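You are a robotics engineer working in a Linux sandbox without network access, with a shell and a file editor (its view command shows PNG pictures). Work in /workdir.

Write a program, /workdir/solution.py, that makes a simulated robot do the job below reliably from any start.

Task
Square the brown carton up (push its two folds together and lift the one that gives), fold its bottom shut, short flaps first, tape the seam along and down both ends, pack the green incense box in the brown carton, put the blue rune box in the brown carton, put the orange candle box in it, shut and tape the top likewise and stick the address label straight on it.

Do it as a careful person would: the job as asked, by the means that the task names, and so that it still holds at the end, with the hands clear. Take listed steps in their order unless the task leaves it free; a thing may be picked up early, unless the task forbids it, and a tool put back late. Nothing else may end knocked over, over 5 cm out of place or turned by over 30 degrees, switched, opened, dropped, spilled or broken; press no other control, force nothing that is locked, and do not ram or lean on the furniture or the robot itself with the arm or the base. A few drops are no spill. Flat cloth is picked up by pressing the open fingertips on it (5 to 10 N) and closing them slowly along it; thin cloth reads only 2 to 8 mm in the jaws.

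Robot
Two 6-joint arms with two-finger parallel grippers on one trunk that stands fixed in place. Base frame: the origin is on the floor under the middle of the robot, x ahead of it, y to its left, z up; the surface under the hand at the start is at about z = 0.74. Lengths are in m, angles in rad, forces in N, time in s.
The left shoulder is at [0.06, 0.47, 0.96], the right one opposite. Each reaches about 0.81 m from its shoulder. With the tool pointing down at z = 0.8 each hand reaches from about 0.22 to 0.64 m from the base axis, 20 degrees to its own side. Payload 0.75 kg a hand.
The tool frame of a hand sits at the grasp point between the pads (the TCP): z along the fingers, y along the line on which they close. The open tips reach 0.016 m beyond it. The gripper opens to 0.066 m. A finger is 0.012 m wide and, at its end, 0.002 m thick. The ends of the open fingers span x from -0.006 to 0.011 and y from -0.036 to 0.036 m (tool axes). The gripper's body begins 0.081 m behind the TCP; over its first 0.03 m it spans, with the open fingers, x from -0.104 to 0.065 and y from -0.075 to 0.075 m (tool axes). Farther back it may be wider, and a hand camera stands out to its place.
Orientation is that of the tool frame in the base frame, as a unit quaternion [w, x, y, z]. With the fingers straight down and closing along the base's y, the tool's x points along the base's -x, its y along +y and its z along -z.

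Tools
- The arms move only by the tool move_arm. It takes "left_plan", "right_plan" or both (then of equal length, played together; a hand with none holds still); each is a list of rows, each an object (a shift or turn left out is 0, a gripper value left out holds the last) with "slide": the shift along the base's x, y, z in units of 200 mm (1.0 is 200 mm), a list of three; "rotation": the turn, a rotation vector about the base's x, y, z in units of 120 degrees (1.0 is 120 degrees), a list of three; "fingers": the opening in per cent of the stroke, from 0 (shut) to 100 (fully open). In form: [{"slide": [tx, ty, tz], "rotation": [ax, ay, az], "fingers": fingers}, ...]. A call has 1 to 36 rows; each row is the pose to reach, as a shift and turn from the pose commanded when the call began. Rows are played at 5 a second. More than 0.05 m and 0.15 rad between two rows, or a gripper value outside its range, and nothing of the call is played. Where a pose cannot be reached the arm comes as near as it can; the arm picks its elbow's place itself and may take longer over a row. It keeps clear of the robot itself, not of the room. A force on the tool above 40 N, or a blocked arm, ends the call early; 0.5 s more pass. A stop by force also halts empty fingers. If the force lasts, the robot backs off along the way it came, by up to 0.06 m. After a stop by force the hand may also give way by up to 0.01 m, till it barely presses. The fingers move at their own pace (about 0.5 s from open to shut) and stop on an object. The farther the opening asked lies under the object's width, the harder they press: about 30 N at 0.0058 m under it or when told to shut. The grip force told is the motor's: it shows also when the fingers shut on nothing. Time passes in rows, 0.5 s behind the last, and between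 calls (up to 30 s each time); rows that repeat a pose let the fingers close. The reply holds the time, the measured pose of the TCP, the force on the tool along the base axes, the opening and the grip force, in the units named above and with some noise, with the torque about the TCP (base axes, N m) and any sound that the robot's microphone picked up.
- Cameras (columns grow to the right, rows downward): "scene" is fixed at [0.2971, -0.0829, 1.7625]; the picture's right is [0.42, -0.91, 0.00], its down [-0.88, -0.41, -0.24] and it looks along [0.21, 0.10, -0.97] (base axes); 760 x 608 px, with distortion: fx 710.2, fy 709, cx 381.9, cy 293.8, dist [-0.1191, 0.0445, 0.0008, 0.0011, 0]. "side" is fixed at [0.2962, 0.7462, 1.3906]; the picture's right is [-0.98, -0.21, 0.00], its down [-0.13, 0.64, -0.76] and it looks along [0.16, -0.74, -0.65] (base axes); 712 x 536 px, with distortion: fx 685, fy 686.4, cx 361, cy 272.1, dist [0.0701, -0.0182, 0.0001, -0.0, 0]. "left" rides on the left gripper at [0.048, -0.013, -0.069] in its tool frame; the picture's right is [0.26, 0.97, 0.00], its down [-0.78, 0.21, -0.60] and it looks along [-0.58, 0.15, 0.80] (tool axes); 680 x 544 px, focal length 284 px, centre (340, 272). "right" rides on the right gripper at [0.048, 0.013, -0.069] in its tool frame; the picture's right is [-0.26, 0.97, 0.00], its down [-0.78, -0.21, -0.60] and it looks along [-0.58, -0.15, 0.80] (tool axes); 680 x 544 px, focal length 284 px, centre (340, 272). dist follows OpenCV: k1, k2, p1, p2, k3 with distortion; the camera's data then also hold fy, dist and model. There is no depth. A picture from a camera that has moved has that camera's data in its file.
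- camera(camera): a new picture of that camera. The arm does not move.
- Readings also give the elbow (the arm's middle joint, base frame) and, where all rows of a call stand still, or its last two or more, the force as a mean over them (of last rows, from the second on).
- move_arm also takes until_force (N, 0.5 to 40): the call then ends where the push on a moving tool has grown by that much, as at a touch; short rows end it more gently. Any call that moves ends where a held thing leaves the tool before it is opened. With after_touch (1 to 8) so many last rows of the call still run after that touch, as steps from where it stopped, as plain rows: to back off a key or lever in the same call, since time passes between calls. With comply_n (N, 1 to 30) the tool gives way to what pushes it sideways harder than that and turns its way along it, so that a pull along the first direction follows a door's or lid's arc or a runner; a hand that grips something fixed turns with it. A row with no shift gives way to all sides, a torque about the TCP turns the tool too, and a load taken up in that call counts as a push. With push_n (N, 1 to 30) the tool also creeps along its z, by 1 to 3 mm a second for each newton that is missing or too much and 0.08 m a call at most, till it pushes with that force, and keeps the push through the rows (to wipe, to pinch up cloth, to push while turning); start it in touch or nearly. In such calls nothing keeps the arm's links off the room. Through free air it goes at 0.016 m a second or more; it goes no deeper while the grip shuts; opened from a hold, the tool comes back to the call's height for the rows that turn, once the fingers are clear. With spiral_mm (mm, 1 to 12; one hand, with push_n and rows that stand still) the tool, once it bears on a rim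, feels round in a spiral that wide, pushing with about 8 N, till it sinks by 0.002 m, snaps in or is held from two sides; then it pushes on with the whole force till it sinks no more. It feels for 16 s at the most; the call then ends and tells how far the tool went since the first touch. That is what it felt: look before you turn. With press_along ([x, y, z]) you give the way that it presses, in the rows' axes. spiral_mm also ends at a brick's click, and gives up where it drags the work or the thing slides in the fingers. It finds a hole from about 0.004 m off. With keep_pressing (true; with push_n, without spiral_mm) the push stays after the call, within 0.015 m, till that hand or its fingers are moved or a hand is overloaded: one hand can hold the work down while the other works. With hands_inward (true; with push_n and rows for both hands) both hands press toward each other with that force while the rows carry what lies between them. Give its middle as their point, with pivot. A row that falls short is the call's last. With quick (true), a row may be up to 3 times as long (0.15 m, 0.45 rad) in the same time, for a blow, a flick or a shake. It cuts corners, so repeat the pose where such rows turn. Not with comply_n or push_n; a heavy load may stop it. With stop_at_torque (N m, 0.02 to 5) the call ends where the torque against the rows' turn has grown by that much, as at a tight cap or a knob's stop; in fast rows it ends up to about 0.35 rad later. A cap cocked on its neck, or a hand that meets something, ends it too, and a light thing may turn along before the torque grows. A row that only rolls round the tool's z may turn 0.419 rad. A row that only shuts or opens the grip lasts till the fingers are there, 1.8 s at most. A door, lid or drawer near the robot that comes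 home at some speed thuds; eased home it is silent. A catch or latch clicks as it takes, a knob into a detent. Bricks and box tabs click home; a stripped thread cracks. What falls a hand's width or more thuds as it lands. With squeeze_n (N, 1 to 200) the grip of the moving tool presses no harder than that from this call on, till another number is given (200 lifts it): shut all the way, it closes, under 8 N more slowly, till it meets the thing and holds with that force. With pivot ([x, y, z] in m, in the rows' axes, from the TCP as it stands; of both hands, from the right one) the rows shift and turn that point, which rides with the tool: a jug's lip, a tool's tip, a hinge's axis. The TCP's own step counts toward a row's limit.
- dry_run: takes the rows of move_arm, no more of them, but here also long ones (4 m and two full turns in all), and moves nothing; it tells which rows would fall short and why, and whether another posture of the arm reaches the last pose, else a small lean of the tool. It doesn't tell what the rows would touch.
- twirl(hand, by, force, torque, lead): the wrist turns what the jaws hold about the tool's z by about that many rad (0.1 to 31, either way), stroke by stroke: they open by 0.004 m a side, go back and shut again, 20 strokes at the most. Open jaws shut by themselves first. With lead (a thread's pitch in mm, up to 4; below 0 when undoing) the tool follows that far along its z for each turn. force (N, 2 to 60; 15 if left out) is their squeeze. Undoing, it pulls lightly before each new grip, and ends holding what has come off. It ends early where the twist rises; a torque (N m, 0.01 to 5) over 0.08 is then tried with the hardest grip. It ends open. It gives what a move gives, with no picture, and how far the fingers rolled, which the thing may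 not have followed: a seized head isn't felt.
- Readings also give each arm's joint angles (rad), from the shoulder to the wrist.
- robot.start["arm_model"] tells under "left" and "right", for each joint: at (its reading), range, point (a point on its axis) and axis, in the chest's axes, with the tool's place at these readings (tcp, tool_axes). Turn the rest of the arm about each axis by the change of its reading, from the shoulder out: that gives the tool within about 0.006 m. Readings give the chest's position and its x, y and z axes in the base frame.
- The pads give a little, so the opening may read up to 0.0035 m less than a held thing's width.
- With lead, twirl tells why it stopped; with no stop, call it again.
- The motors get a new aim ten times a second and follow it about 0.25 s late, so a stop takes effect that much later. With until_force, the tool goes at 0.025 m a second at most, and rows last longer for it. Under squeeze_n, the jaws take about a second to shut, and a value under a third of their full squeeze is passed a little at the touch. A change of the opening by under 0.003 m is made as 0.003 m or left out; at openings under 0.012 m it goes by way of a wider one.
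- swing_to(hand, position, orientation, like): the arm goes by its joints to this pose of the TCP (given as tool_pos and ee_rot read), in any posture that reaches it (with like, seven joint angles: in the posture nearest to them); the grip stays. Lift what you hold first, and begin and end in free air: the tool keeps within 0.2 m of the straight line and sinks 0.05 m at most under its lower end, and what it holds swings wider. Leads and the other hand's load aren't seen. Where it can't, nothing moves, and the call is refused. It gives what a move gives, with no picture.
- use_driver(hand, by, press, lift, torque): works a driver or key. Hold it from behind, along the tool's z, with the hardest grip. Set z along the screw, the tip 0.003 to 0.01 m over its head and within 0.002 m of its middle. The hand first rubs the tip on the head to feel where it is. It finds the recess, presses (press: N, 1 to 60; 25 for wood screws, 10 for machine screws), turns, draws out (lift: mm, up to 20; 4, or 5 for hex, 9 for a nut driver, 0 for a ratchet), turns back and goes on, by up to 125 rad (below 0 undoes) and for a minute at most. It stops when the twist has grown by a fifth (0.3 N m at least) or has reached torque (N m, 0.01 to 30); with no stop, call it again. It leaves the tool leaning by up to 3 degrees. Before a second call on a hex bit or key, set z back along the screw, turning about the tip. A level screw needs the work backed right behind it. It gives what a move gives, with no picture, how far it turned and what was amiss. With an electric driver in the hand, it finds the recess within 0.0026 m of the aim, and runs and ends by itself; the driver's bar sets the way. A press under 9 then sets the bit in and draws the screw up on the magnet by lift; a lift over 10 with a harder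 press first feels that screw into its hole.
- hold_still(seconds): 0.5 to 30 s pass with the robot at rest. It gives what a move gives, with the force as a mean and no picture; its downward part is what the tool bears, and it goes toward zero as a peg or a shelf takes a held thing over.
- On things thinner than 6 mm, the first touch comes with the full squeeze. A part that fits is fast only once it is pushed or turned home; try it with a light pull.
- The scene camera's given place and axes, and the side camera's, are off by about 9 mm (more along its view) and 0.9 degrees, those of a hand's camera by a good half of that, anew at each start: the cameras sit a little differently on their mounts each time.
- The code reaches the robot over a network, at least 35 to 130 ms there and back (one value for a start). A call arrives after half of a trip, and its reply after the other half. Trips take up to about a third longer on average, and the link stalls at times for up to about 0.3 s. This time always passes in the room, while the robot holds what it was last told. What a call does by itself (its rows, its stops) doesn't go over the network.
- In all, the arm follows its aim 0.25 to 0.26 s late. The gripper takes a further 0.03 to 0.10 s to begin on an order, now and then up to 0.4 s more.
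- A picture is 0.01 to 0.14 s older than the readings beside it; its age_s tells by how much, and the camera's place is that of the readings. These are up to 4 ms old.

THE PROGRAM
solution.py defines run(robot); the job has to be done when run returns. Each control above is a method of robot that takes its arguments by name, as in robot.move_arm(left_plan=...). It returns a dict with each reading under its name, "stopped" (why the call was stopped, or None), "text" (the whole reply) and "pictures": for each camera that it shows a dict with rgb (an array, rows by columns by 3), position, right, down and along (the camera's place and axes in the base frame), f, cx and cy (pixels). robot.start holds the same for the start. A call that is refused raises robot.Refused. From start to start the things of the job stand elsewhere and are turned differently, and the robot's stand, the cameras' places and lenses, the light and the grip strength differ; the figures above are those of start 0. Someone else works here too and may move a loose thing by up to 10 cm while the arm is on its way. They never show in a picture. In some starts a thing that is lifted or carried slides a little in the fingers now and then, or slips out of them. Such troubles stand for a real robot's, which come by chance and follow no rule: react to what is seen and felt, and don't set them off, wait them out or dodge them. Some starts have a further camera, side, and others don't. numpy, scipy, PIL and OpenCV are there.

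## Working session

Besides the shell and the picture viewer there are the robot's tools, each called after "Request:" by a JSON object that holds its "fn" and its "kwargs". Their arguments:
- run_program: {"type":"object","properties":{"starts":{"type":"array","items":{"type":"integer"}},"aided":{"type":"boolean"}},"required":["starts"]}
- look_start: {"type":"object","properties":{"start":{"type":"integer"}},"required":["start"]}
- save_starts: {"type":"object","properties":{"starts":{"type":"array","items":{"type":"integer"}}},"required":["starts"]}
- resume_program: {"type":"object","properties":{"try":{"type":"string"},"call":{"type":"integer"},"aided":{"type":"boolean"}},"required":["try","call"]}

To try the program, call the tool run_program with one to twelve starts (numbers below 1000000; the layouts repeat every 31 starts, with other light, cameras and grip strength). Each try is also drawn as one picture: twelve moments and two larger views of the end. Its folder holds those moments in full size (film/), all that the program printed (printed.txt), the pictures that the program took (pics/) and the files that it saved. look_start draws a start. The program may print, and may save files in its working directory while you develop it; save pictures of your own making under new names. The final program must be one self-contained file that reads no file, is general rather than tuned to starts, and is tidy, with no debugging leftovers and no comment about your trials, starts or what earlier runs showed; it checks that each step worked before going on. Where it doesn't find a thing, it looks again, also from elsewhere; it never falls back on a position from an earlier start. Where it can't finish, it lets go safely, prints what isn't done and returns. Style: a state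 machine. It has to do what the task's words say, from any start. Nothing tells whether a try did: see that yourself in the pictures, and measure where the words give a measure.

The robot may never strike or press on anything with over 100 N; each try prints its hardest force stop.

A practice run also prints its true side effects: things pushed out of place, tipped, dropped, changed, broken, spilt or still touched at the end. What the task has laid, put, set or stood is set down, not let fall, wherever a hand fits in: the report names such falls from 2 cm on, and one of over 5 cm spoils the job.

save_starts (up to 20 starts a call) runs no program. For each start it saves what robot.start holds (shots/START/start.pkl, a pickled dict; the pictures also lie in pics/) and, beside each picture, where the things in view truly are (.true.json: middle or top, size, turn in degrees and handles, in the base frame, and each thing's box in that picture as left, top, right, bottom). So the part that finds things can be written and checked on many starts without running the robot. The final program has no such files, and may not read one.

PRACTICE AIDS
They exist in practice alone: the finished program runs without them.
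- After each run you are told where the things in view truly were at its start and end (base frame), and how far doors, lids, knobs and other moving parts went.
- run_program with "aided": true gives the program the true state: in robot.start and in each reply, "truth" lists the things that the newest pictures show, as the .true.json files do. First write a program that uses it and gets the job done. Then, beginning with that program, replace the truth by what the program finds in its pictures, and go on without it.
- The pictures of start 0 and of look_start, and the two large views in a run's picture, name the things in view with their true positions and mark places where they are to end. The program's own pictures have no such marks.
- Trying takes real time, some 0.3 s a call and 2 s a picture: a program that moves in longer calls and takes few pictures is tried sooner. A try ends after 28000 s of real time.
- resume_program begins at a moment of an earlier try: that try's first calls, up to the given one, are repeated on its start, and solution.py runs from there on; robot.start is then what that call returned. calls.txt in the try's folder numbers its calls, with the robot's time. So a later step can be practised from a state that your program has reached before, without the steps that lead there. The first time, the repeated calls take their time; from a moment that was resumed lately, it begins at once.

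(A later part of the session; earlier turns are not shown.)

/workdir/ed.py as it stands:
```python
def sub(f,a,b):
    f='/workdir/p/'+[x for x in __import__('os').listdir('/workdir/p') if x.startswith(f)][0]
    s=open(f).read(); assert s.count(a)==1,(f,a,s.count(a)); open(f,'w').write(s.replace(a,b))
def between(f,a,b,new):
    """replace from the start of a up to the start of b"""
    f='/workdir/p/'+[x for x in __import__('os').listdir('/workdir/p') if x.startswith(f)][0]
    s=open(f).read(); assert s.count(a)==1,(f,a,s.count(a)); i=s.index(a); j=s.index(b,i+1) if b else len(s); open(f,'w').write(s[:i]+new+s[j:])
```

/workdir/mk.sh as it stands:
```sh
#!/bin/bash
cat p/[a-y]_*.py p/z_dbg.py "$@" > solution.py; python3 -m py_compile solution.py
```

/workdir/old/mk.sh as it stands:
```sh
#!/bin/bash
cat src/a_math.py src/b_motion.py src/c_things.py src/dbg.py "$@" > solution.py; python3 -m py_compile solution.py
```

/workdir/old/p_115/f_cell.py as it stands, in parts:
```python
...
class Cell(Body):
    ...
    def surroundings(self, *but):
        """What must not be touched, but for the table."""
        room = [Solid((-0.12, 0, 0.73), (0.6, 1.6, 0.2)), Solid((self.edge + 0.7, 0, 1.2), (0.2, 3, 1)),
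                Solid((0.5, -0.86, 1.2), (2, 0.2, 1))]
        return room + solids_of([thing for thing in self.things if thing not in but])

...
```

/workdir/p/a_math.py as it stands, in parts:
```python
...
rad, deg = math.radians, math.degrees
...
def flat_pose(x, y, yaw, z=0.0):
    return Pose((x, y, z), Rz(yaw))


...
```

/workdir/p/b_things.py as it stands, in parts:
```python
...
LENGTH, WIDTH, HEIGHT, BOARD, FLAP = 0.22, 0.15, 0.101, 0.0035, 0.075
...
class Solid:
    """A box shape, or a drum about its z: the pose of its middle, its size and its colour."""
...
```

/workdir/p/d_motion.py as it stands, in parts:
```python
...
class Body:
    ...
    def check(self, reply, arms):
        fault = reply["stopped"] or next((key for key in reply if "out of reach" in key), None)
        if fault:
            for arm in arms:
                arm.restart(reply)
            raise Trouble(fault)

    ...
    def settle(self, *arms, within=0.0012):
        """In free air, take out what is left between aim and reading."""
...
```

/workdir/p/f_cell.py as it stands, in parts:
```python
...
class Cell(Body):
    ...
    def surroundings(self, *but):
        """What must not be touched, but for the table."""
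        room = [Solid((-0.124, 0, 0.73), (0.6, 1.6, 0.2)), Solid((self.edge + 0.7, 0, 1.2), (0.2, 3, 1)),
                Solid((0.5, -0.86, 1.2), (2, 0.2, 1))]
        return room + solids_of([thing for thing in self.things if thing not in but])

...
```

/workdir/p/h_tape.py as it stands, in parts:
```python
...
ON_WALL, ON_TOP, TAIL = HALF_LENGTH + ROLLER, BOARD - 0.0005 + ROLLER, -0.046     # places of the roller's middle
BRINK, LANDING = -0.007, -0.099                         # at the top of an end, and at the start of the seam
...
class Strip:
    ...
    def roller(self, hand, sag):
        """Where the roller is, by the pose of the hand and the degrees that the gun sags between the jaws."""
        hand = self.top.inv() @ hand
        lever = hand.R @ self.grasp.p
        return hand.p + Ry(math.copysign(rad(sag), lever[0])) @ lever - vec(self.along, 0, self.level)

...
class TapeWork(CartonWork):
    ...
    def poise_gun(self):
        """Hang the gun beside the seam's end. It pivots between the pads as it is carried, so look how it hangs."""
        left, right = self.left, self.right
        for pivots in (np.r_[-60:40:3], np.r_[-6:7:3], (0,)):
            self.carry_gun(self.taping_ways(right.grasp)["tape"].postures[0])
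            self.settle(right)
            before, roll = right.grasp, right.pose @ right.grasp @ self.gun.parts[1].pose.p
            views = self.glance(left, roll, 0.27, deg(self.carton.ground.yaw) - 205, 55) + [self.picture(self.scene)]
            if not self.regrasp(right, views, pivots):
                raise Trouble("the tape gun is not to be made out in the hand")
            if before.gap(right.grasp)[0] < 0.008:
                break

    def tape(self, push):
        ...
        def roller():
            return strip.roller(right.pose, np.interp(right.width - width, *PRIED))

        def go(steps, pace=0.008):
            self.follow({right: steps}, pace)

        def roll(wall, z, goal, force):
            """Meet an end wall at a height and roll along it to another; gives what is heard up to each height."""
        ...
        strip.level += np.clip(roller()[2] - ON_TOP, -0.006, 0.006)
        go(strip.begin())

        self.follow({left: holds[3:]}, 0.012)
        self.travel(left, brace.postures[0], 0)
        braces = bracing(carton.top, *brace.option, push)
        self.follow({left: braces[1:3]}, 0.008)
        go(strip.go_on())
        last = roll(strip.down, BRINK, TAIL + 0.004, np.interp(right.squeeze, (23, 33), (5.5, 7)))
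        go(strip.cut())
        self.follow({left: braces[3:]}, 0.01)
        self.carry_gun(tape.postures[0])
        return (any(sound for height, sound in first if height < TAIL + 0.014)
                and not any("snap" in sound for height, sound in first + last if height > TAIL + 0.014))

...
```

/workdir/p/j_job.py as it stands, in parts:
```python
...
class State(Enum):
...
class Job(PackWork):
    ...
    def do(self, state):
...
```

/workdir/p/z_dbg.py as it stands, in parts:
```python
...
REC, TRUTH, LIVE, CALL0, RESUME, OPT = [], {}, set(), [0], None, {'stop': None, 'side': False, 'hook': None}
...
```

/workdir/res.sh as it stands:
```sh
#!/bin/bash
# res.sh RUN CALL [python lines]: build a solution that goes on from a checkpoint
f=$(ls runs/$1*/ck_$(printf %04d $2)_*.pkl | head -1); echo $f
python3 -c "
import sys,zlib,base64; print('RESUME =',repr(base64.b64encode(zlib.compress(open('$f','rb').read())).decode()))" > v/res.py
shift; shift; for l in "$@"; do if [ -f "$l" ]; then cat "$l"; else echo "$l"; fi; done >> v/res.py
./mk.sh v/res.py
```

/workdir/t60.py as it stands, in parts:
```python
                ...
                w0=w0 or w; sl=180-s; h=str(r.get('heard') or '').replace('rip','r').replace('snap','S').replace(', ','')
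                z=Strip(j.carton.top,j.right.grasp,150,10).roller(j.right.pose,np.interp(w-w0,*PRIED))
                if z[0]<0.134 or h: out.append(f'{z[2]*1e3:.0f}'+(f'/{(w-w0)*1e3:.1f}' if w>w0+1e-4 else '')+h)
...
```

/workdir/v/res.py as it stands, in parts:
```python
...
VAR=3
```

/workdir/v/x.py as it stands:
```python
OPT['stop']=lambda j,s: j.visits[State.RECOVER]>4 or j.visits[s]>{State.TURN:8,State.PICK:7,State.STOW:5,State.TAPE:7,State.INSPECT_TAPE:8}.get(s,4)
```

View /workdir/runs/121_start242/film.png

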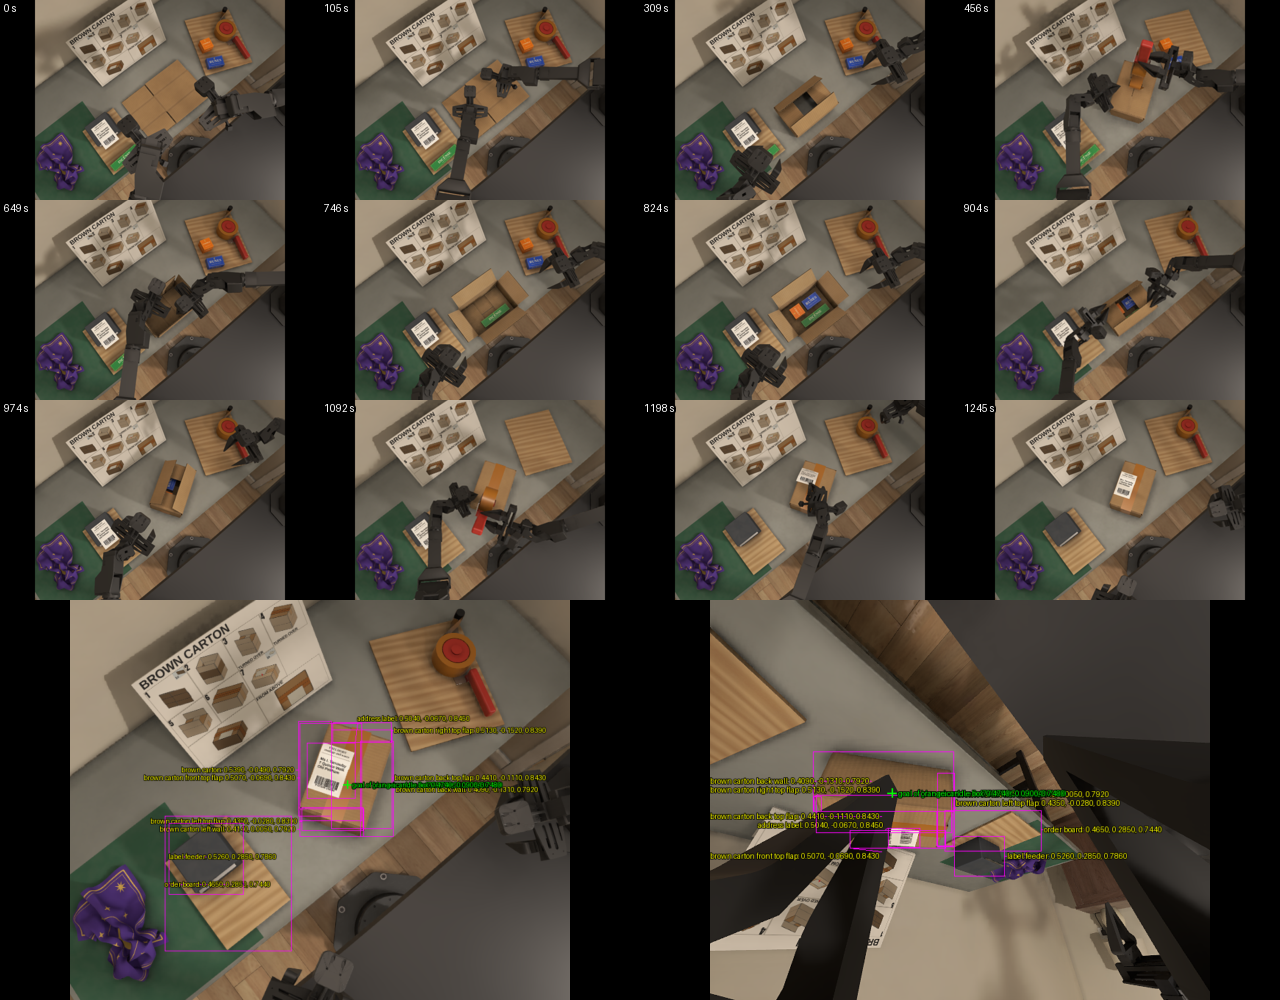

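```bash
cd /workdir && sed -n 1,20p p/b_things.py; sed -n '/def make_label/,/^def make_tray/p' p/b_things.py; sed -n '1,/def labelling_place/p' p/i_pack.py; grep -h "INSPECT_LABEL\|STICK" runs/1[0-2]*/log.txt | awk '{print $2,$3,$4,$5,$6,$7}' | paste - - | cut -c1-110 | tail -24
```

```text
# ------------------------------------------------------------------ things

TABLE, TRAY = 0.74, 0.749
LENGTH, WIDTH, HEIGHT, BOARD, FLAP = 0.22, 0.15, 0.101, 0.0035, 0.075
HALF_LENGTH, HALF_WIDTH = LENGTH / 2 + BOARD, WIDTH / 2 + BOARD
HINGE = {"left": 0.0472, "right": 0.0472, "near": 0.0513, "far": 0.0513}
ON_FLAPS, ON_BOTTOM = HINGE["near"] + FLAP, HINGE["near"] + BOARD / 2
BOXES = {"green incense box": ("green", (0.15, 0.036, 0.026)), "blue rune box": ("blue", (0.085, 0.052, 0.032)),
         "orange candle box": ("orange", (0.055, 0.055, 0.05))}
LABEL_LENGTH, LABEL_WIDTH, FEEDER_TOP = 0.114, 0.076, 0.824
BENT, CREASED = 22, 41          # degrees from which a long flap holds the short ones down, and can be taped
ROLLER = 0.0125
ROUGHLY, CLOSELY = (0.03, 0.03, 0, 0, 0, 0.3), (0.004, 0.004, 0, 0, 0, 0.04)       # spreads of a pose on a level top


class Solid:
    """A box shape, or a drum about its z: the pose of its middle, its size and its colour."""

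def make_label():
    """The label, x from its free end inwards."""
    return Thing("address label", [Solid(Pose(), (LABEL_LENGTH, LABEL_WIDTH, 0.0006), "white")], symmetry=math.pi)


def make_feeder():
    """The feeder about its label."""
    return Thing("label feeder", make_label().parts + [Solid((0.03, 0, -0.0385), (0.109, 0.118, 0.073), "dark")],
                 Pose(Z * FEEDER_TOP))


def make_tray(name, length, width):


# ------------------------------------------------------------------ packing and labelling

FLOOR = -HEIGHT + 0.0045        # of the carton's inside, from its top
BERTHS = {"green incense box": (0, 0.048), "blue rune box": (-0.042, -0.02), "orange candle box": (0.048, -0.02)}
PINCH = 0.013 - LABEL_LENGTH / 2                        # where along the label it is taken
HANGING = (0.005, 0.005, 0.005, 0.03, 0.1, 0.12)        # spreads of its pose in the fingers


def box_grip(box, tilt, lean, roll, along):
    """The tool in a box's frame, holding it across its width, high enough for the open fingers to have come in tilted."""
    lowest = 0.005 + (box.half[1] + 0.01) * math.sin(rad(abs(tilt))) + 0.0065 * math.sin(rad(lean))
    return touch(Pose(), vec(along, 0, max(box.half[2] - 0.017, lowest - box.half[2])), aim(0, lean, roll)).pose


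def label_grip(frame, grip, x, z, out=0.0):
    """The fingertips, one over the other, with the label's end at a place in a frame, or so far out from there.

    By the grip's pitch they bend that end up; with a swivel they come from one side and take it by the corner.
    """
    pitch, swivel, roll = grip
    corner = vec(np.interp(abs(swivel), (25, 90), (0, -0.005)), np.interp(swivel, (-45, 45), (0.025, -0.025)), 0)
    return touch(frame, vec(x, 0, z) + corner - Rz(rad(swivel)) @ X * out, Ry(rad(pitch)) @ aim(swivel, 90, roll))


def peeling(frame, bank, *grip):
    """The steps that take the label from its place. Where the reach is short, the hand is raised by a bank angle."""
    steps = [label_grip(frame, grip, *place) for place in (
        (PINCH, 0.02, 0.036), (PINCH, 0, 0.026), (PINCH, 0), (-0.046, 0.03), (-0.05, 0.06), (-0.06, 0.1), (-0.08, 0.15))]
    tilt = rv(frame.R @ X * -math.copysign(rad(bank), grip[1]))
    return [touch(Pose(), step.pose @ TIP, tilt @ step.pose.R) for step in steps]


def sticking(frame, *grip):
    """The steps that lay the hanging label on a frame, far end first, and let go of it."""
    arc = [(LABEL_LENGTH / 2 - math.sqrt(0.01 - z * z), z) for z in (0.05, 0.03, 0.014)]
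    places = [(-0.02, 0.11), (-0.02, 0.068)] + arc + [(PINCH, 0.017, 0.033), (PINCH, 0.06, 0.07)]
    return [label_grip(frame, grip, *place) for place in places]


def dabbing(frame, x, heading, lean):
    return [touch(frame, vec(x, 0, z), aim(heading, lean), REAR_CORNER, -Z * force)
            for z, force in ((0.03, 0), (0, 0), (0, 6), (0, 6), (0, 0), (0.012, 0))]


class PackWork(TapeWork):
    """Putting the boxes into the carton and the label onto it."""

    def __init__(self, robot):
        super().__init__(robot)
        self.label_hold = None          # the grip with which the label was taken
        self.label_laid = False         # on the carton, but not yet inspected

    def stowing(self, arm, box, grasp):
        """The best way to set a box, held so, down at its berth in the carton; None if there is none."""
        (x, y), top = BERTHS[box.name], self.carton.top

        def make(tilt, pitch, turn, shift, sideways):
            R = Rx(rad(tilt)) @ Ry(rad(pitch)) @ Rz(rad(turn))
            down = Step(top @ Pose((x + shift, y + sideways, FLOOR + np.abs(R[2]) @ box.half + 0.002), R) @ grasp.inv())
            above = down.moved(Z * 0.075 - top.R @ Y * y * 0.3)
            return [above.moved(Z * 0.06), above, down.moved(Z * 0.02), down]

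        solids, opening = self.obstacles(box), 2 * box.half[1] + 0.008
        options = around((0, 8, 16, 24, -8, -16), (0, 7, -7), (0, 180), (0, 0.01, -0.01), (0, -0.006 * np.sign(y)))
        return best_way(arm, make, options, lambda q: clearance(arm.cover(q, opening), solids),
                        strays(0, (0.002, 0.008, 0, 2, 4)), least=-0.002, enough=0.007)

    def picking(self, arm, box, opening):
        """The best way to take a box so that it can then be put into the carton. A tilted hand tips it as it closes."""
        shares = (0, -0.35, -0.72, 0.72) if box.half[0] > 0.05 else (0, -0.35)
        grips = around((10, 20, 0, 30, 40), (0, 180), box.half[0] * np.array(shares))
        stowings = {grip: self.stowing(arm, box, box_grip(box, 0, *grip).inv()) for grip in grips}

        def make(turn, tilt, *grip):
            tool = box_grip(box, tilt, *grip)
            step = touch(box.pose @ Pose(R=Rz(rad(turn))), tool @ TIP, Rx(rad(tilt)) @ tool.R)
            return [step.backed(0.04), step, step.moved(Z * 0.03).backed(0.02), step.moved(Z * 0.05).backed(0.06)]

        def cost(turn, tilt, *grip):
            return 0.2 - stowings[grip].merit + 0.001 * grip[0] + abs(grip[2]) + 0.006 * abs(tilt)

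        turns = (0, 180) if box.half[0] > box.half[1] else (0, 90, 180, 270)
        tilts = (0, 9, -9, 16, -16) + ((22, -22) if box.half[2] > 0.02 else ())
        options = [(*way, *grip) for way in around(turns, tilts) for grip in grips if stowings[grip]]
        return self.plan(arm, make, options, cost, enough=0.008, opening=opening, moving=[box], touching=self.trays)

    def draw_near(self, arm, box):
        """Stroke a box towards the shoulder with a fingertip, if there is a way. It follows by a part of the stroke."""
        outwards = deg(math.atan2(*(box.centre - arm.shoulder)[1::-1]))

        def shift(turn, distance):
            return Rz(rad(outwards + turn)) @ -X * distance

        def make(turn, distance, lean):
            way = shift(turn, distance)
            return [touch(Pose(box.centre + Z * box.half[2]), way * share + Z * height, aim(outwards, lean), REAR_CORNER,
                          (unit(way) * 2 - Z * 6) * push)
                    for share, height, push in ((0, 0.035, 0), (0, 0, 0), (0, 0, 1), (1, 0, 1), (1, 0, 0), (1, 0.035, 0))]

        def free(*way):
            places = [box.pose.moved(shift(*way) * share) for share in (0.35, 0.7, 1)]
            return self.room_for(box.parts[0], places, box, *self.trays) > 0.006

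        options = [(*way, lean) for way in around(range(-75, 76, 15), (0.07, 0.05, 0.035)) if free(*way)
                   for lean in (45, 55, 35, 25)]
        way = best_way(arm, make, options, self.room(arm, touching=[box]), strays((0, 0.07, 45), (0.002, 3, 0.002)))
        if way:
            self.follow({arm: self.come_to(box, {arm: way}, 0)[arm][1:]}, 0.008)
            box.put(box.ground.moved(shift(*way.option[:2]) * 0.3))
        return way

    def pick(self, box):
        """Take a box. One that is awkward to take is only drawn nearer this time."""
        self.spot(box)
        arm, opening = self.arm_for(box), min(STROKE, 2 * box.half[1] + 0.02)
        if merit(self.picking, arm, box, opening) < 0.1 and self.draw_near(arm, box):
            return
        way = self.picking(arm, box, opening)
        steps = self.come_to(box, {arm: way}, opening)[arm]
        self.follow({arm: [steps[1].backed(0.025)]}, 0.012)
        self.settle(arm)
        self.follow({arm: steps[1:2]}, 0.007)
        self.take(arm, box, box_grip(box, *way.option[1:]).inv(), 2 * box.half[1] - 0.008)
        self.follow({arm: steps[2:]}, 0.012)

    def stow(self, arm):
        box, carton = arm.thing, self.carton
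        way = self.stowing(arm, box, arm.grasp)
        if way is None:
            raise NoWay(f"there is no way into the carton for the {box.name}")
        steps = self.come_to(carton, {arm: way}, None)[arm]
        self.follow({arm: steps[1:2]}, 0.015)
        self.settle(arm)
        self.follow({arm: steps[2:]}, 0.008)
        placed = arm.aim @ arm.grasp
        self.release(arm, 2 * box.half[1] + 0.008)
        box.put(flat_pose(*placed.p[:2], placed.yaw))
        self.count_in(box)
        self.follow({arm: steps[2::-1]}, 0.015)
        views = self.watch(**{name: (carton.flap(name), 6) for name in carton.FLAPS})
        del carton.contents[box]
        if self.track(box, views) < SURE * 0.7:
            self.retrieve(box)
        else:
            self.count_in(box)

    def count_in(self, box):
        pose = self.carton.top.inv() @ box.pose
        self.carton.contents[box] = flat_pose(*pose.p[:2], pose.yaw, FLOOR + box.half[2])

    def retrieve(self, box):
        """Find a box that has left the fingers, on whichever face. Seen nowhere, it lies where it was let go of."""
        self.rest()
        view, left_at, finds = self.picture(self.scene), (box.faces[0], box.ground), []
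        for size in box.faces:
            box.lay(size)
            finds.append((self.search(box, [view], (0.5, 0), 0.7), size, box.ground))
        share, *found = max(finds, key=lambda find: find[0])
        size, ground = found if share > SURE else left_at
        box.lay(size)
        box.put(ground)
        if (np.abs(self.carton.top.inv() @ box.centre)[:2] < (HALF_LENGTH, HALF_WIDTH)).all():
            self.count_in(box)
        elif share > SURE:
            self.seat(box)
            self.things.append(box)

    def put_down(self, arm):
        """Return a box or the label to where it was taken from."""
        steps = [Step(arm.origin.moved(Z * 0.05)), Step(arm.origin)]
        self.travel(arm, self.plan(arm, lambda: steps, [()], least=-1).postures[0])
        self.follow({arm: steps}, 0.008)
        self.release(arm, min(STROKE, arm.width + 0.02))
        self.withdraw(arm)

    # -------------------------------------------------------------- the label

    def label_frame(self, turn, side):
        """A place for the label on the carton: along the seam, on one of the flaps."""
        return self.carton.top @ flat_pose(0, 0.028 * side, rad(turn), BOARD)

    def laying(self, *grip):
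        """The best ways to lay the label on the carton with this grip, and to press it on with the other hand."""
        left, solids, touchable = self.left, self.surroundings(self.carton), [self.table] + self.carton.solids()
        lay = best_way(left, lambda *place: sticking(self.label_frame(*place), *grip), around((180, 0), (1, -1)),
                       lambda postures: clearance(left.cover(postures, 0.012), solids, touchable), least=0, enough=0.006)
        if lay is None:
            raise NoWay("the carton is out of the label's reach")
        press = self.plan(self.right, partial(dabbing, self.label_frame(*lay.option), 0.04),
                          around(range(0, 360, 30), (45, 35, 55)), strays((180, 45), (0.0004, 0.003)),
                          touching=[self.carton], other=swept(left.cover(lay.postures[-7:], 0.012)))
        return {"lay": lay, "press": press}

    def peelings(self):
        """For each grip that can take the label from the feeder, the best way; the best of these first."""
        room, ways = self.room(self.left, 0.026, [self.feeder], [self.carton]), []
        for grip in around((30, 22), (0, 25, -25, 50, -50, 70, -70, 90, -90, 100, -100), (90, -90)):
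            ways.append(best_way(self.left, lambda *option: peeling(self.feeder.pose, *option),
                                 [(bank, *grip) for bank in (0, 10, 20) if abs(grip[1]) > 60 or not bank], room,
                                 strays((0, 30, 0, 0), (0.008, 0.005, 0.0015, 0)), enough=0.006))
        return sorted(filter(None, ways), key=lambda way: -way.merit)

    def labelling(self, peelings):
        """The first of these ways to take the label with which it can then be laid on the carton."""
        room = self.room(self.left, 0.026, [self.feeder])
        for peel in peelings:
            if room(peel.postures).min() > 0.002 and merit(self.laying, *peel.option[1:]) > 0.3:
                return {"peel": peel, **self.laying(*peel.option[1:])}
        raise NoWay("the label cannot be brought to the carton")

    def labelling_place(self):
STICK cf0.81 tr1.00 (30, -25, 90)	INSPECT_LABEL True tr1.00 addre(2,31,53)0 M-0.4 M
STICK cf0.83 tr1.00 (30, -25, -90)	INSPECT_LABEL True tr0.99 addre(2,-28,53)0 M0.4 M
STICK cf0.66 tr1.00 (30, 25, 90)	INSPECT_LABEL True tr1.00 addre(6,-31,53)1 M1.0 M
STICK cf0.75 tr1.00 (30, 25, 90)	INSPECT_LABEL True tr1.00 addre(2,-34,53)1 M0.0 M
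STICK cf0.72 tr1.00 (30, 25, 90)	INSPECT_LABEL True tr0.99 addre(3,26,53)0 M0.6 M
STICK cf0.81 tr1.00 (30, 25, 90)	INSPECT_LABEL True tr0.94 addre(4,25,53)-0 M-0.1 M
STICK cf0.83 tr1.00 (30, 25, 90)	INSPECT_LABEL True tr1.00 addre(1,-31,53)0 M0.7 M
STICK cf0.76 tr1.00 (30, -25, 90)	INSPECT_LABEL True tr0.95 addre(2,27,53)-1 M-0.5 M
STICK cf0.86 tr0.80 (30, 70, 90)	INSPECT_LABEL True tr0.94 addre(-3,22,53)-4 M-4.4 M
STICK cf0.74 tr1.00 (30, 25, 90)	INSPECT_LABEL True tr1.00 addre(5,-28,53)-0 M-0.1 M
STICK cf0.70 tr1.00 (30, 25, 90)	INSPECT_LABEL True tr1.00 addre(-4,24,53)-0 M-0.2 M
STICK cf0.71 tr1.00 (30, -25, -90)	INSPECT_LABEL True tr1.00 addre(5,-32,54)1 M0.5 M
STICK cf0.77 tr1.00 (30, 25, 90)	INSPECT_LABEL True tr1.00 addre(6,-30,53)1 M1.9 M
STICK cf0.90 tr1.00 (30, -25, 90)	INSPECT_LABEL True tr1.00 addre(4,25,53)1 M0.4 M
STICK cf0.14 tr1.00 (30, -25, 90)	INSPECT_LABEL True tr1.00 addre(2,22,53)2 M2.3 M
STICK cf0.76 tr1.00 (30, 25, 90)	INSPECT_LABEL True tr0.91 addre(5,-31,54)1 M0.6 M
STICK cf0.75 tr1.00 (30, -25, -90)	INSPECT_LABEL True tr1.00 addre(4,26,53)1 M0.9 M
STICK cf0.22 tr1.00 (30, 25, 90)	INSPECT_LABEL True tr0.93 addre(4,-31,53)1 M2.0 M
STICK cf0.80 tr1.00 (30, 25, 90)	INSPECT_LABEL True tr0.95 addre(3,-38,53)-0 M-0.3 M
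STICK cf0.83 tr1.00 (30, 25, 90)	INSPECT_LABEL True tr1.00 addre(5,-30,53)-0 M0.1 M
STICK cf0.85 tr1.00 (30, -25, 90)	INSPECT_LABEL True tr1.00 addre(3,24,53)1 M0.6 M
```

```bash
cd /workdir && sed -n 1,30p p/a_math.py | head -32; cat > e1.py <<'E'
from ed import *
sub('f', "Solid((-0.124, 0, 0.73), (0.6, 1.6, 0.2))", "Solid((-0.12, 0, 0.73), (0.6, 1.6, 0.2))")
sub('i', "flat_pose(0, 0.028 * side, rad(turn), BOARD)", "flat_pose(0, 0.024 * side, rad(turn), BOARD)")
sub('h', """            self.settle(right)
            go([wall(z), wall(z, 2)])
            x, way, sounds = roller()[0], np.sign(goal - z), []
""", """            self.settle(right)
            go([wall(z), wall(z, 2)])
            for _ in range(2):
                if roller()[2] > -0.002:        # the tape has drawn it up onto the edge
                    go([wall(z, off=0.008), wall(z - 0.009, off=0.008), wall(z - 0.009), wall(z - 0.009, 2)])
                    z -= 0.009
            x, way, sounds = roller()[0], np.sign(goal - z), []
""")
sub('h', "roll(strip.down, BRINK, TAIL + 0.004,", "roll(strip.down, BRINK - 0.002, TAIL + 0.004,")
sub('d', """        fault = reply["stopped"] or next((key for key in reply if "out of reach" in key), None)
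""", """        \"\"\"A stop is trouble, and so is falling short of a pose by more than a little.\"\"\"
        fault = reply["stopped"]
        for key in (key for key in reply if "out of reach" in key):
            if max(map(float, re.findall(r"short by ([\\d.]+) m", str(reply[key]))), default=1) > 0.005:
                fault = fault or key
""")
E
python3 e1.py; grep -h "out of reach" runs/*/log.txt | grep "#" | grep -v TROUBLE | cut -c1-330 | sort | uniq | tail -8
```

```text
"""Erect a carton, tape it, pack three boxes, shut it and label it, with two soft arms."""

import itertools
import math
from collections import Counter
from enum import Enum
from functools import partial

import cv2
import numpy as np
from scipy.spatial.distance import cdist
from scipy.spatial.transform import Rotation

X, Y, Z = np.eye(3)
rad, deg = math.radians, math.degrees


class Trouble(Exception):
    """A step did not turn out as it should."""


class NoWay(Trouble):
    """No way was found to do a step; nothing has moved."""


# ------------------------------------------------------------------ geometry

def vec(*numbers):
    return np.array(numbers, float)

  #843 right hand out of reach, approached as far as the arm can row 36 (row 36: the arm would meet the robot's body; short by 0.003 m and 0.017 rad)
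```

```bash
cd /workdir && cat > e1.py <<'E'
from ed import *
sub('a', "import math\n", "import math\nimport re\n")
between('d', '        for key in (key for key in reply if "out of reach" in key):', "        if fault:", '''        for key in (key for key in reply if "out of reach" in key):
            gaps = np.array(re.findall(r"short by ([\\d.]+) m and ([\\d.]+) rad", str(reply[key])), float)
            if not len(gaps) or (gaps > (0.005, 0.04)).any():
                fault = fault or key
''')
E
python3 e1.py; sed -i 's/Strip(j.carton.top,j.right.grasp,150,10)/Strip(j.carton.top,j.right.grasp,150,10,0)/' t60.py; cat > v/t3.py <<'E'
def _h(j):
    for k in range(VAR):
        j.tries = 3; j.do(State.TAPE); j.do(State.INSPECT_TAPE); j.carton.taped = False
OPT['hook'] = _h
E
./res.sh 121_start234 279 v/tt.py v/t3.py "VAR=3"; export OMP_NUM_THREADS=1; python3 t60.py 121
```

```text
runs/121_start234/ck_0279_TAPE.pkl
234 -1 0r -3 -7/0.2r 5/0.2r 0/0.2 -13/0.5 -27/1.0 -51/2.0 => ##...0.02
234 1 -9 -10 -11r -13/0.2 -21/0.2r -32/0.2 -39/0.2r -43/0.2 => #####0.51
234 6 8r -0r 11r 7 -5/0.3 -25/1.0 => ##...0.03
234 8 -6r 1 -13 -25r -35 -39r => #####0.57
237 2 -11r -8 -14 -26r -36 -41r => #####0.51
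237 9 -10r -5 -14 -26r -37 -47/0.3r => #####0.60
239 2 -16 -14r -20 -31 -42r -47 => #####0.62
239 9 -12r -11 -19r -30 -40r -44 => #####0.60
240 1 -2r -8r -7 -13 -24r -33 -40r => #####0.45
240 4 -13 -12r -19r -30 -41r => #####0.55
242 1 -1r -12 -12r -18 -31r -38 -45r => #####0.47
242 7 3r -11/0.2r -5 -15r -27 -38r => #####0.57
243 1 -18r -17 -21 -32 -45r => #####0.55
243 9 -14 -13r -22 -31 -43r -47Sr => #####0.53
244 1 -12r -12 -16r -29 -39r -43 => #####0.58
244 9 -12r -9r -18r -29 -39r -43 => #####0.60
```

Request:
{"fn": "resume_program", "kwargs": {"try": "121_start234", "call": 279, "aided": true}}

```text
start 234: the program ran to its end; ended at 807 s after 176 calls; force stops 0; side effects: order gun is still touched; order gun does not stay where it was left; picture: runs/122_start234/film.png
truly, at the start (base frame, m): brown carton middle [0.432, -0.016, 0.742], turned -112.0 degrees; green incense box middle [0.358, 0.227, 0.762], turned -2.0 degrees; brown carton inside top [0.39, 0.001, 0.818], turned -112.0 degrees; blue rune box middle [0.353, -0.384, 0.765], turned -87.0 degrees; orange candle box middle [0.45, -0.356, 0.774], turned -76.0 degrees; address label middle [0.371, 0.361, 0.824], turned -5.0 degrees; brown carton left bottom flap middle [0.366, 0.049, 0.748], turned to 0.0 degrees (shut 90.0, open 0.0); brown carton front bottom flap middle [0.349, 0.018, 0.742], turned to 0.0 degrees (shut 90.0, open 0.0); brown carton left wall middle [0.445, 0.017, 0.748], turned to 2.0 degrees (shut 90.0, open 0.0); order board middle [0.368, 0.326, 0.744], turned -5.0 degrees; brown carton back bottom flap middle [0.293, -0.121, 0.751], turned to 0.0 degrees (shut 90.0, open 0.0); brown carton back wall middle [0.375, -0.155, 0.751],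 turned to 178.0 degrees (shut 90.0, open 0.0); label feeder middle [0.374, 0.387, 0.786], turned -5.0 degrees; brown carton left top flap middle [0.524, -0.015, 0.748], turned to 0.0 degrees (shut 90.0, open 0.0); brown carton back top flap middle [0.458, -0.188, 0.751], turned to 0.0 degrees (shut 90.0, open 0.0); brown carton front top flap middle [0.514, -0.049, 0.742], turned to 0.0 degrees (shut 90.0, open 0.0)
truly, at the end (base frame, m): brown carton middle [0.398, -0.12, 0.866], turned -55.0 degrees; green incense box middle [0.358, 0.227, 0.762], turned -2.0 degrees; brown carton inside top [0.461, -0.076, 0.911], turned -55.0 degrees; blue rune box middle [0.353, -0.384, 0.765], turned -87.0 degrees; orange candle box middle [0.45, -0.356, 0.774], turned -76.0 degrees; address label middle [0.371, 0.361, 0.824], turned -5.0 degrees; red tape gun middle [0.582, -0.242, 1.082], turned 99.0 degrees; brown carton left bottom flap middle [0.419, -0.015, 0.913], turned to 89.9 degrees (shut 90.0, open 0.0); brown carton left wall middle [0.396, 0.016, 0.866], turned to 90.0 degrees (shut 90.0, open 0.0); brown carton right bottom flap middle [0.504, -0.136, 0.913], turned to 89.9 degrees (shut 90.0, open 0.0); brown carton back bottom flap middle [0.493, -0.053, 0.917], turned to 90.2 degrees (shut 90.0, open 0.0); brown carton right wall middle [0.526, -0.167, 0.866], turned to 90.0 degrees (shut 90.0, open 0.0); brown carton front bottom flap middle [0.43, -0.098, 0.917], turned to 90.1 degrees (shut 90.0, open 0.0); brown carton back wall middle [0.524, -0.031, 0.866], turned to 90.0 degrees (shut 90.0, open 0.0); brown carton left top flap middle [0.396, 0.016, 0.782], turned to 0.0 degrees (shut 90.0, open 0.0); brown carton back top flap middle [0.523, -0.031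, 0.778], turned to 0.5 degrees (shut 90.0, open 0.0)
truly, parts that move: brown carton left bottom flap turns from 90 (shut) to 0 (open) degrees: 0 at the start, -22.5 to 90 on the way, 89.9 at the end; brown carton front bottom flap turns from 90 (shut) to 0 (open) degrees: 0 at the start, -0.1 to 90.3 on the way, 90.1 at the end; brown carton left wall turns from 90 (shut) to 0 (open) degrees: 2 at the start, 2 to 108.8 on the way, 90 at the end; brown carton back bottom flap turns from 90 (shut) to 0 (open) degrees: 0 at the start, -1.8 to 90.3 on the way, 90.2 at the end; brown carton back wall turns from 90 (shut) to 0 (open) degrees: 178 at the start, 71.2 to 178 on the way, 90 at the end; brown carton left top flap turns from 90 (shut) to 0 (open) degrees: 0 at the start, 0 to 0 on the way, 0 at the end; brown carton back top flap turns from 90 (shut) to 0 (open) degrees: 0 at the start, -1.2 to 1.7 on the way, 0.5 at the end; brown carton front top flap turns from 90 (shut) to 0 (open) degrees: 0 at the start, -4 to 4.6 on the way, 0 at the end
```

```bash
cd /workdir && sed -E 's/ M \(.*//' runs/122_start234/log.txt | cut -c1-360 | head -90
```

```text
    (172, 2, 0) -137,-48 -127,-52 -126,-50 -126,-41r -126,-33 -126,-21 -126,-10r -108,18 -109,14r -14,26rr 128,4rrrrr 126,-9r 127,-7 126,-14 126,-24r 126,-36 185,64rS
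279 TAPE rg0.77/16(-1,0,0) cf0.87 OK
335 INSPECT_TAPE #################0.61 #####0.49
    (172, 2, 0) -135,-43 -127,-51 -126,-49 -126,-42r -127,-31 -126,-22 -126,-15r -126,-12 -104,22 -100,14r -11,26rr 136,4rrrr 126,-11r 126,-13 126,-18 126,-28r 127,-42r 126,-44 185,66/-4S
338 TAPE rg0.79/14(0,4,1) rg0.56/14(-2,3,1) cf0.79 OK
397 INSPECT_TAPE #################0.55 #####0.51
    (172, 2, 0) -140,-43 -126,-52 -126,-52 -126,-49r -127,-37 -127,-26 -127,-16r -107,21 -98,15r -16,28rr 136,1rrrr 126,-11r 126,-12 127,-20r 126,-32 126,-39r 184,64/-4S
400 TAPE rg0.74/12(-1,6,-0) cf0.79 OK
452 INSPECT_TAPE #################0.59 #####0.49
calls 455 cpu 9
```

```bash
cd /workdir && cp -r p old/p_122 && ./mk.sh v/x.py
```

```text
(no output)
```

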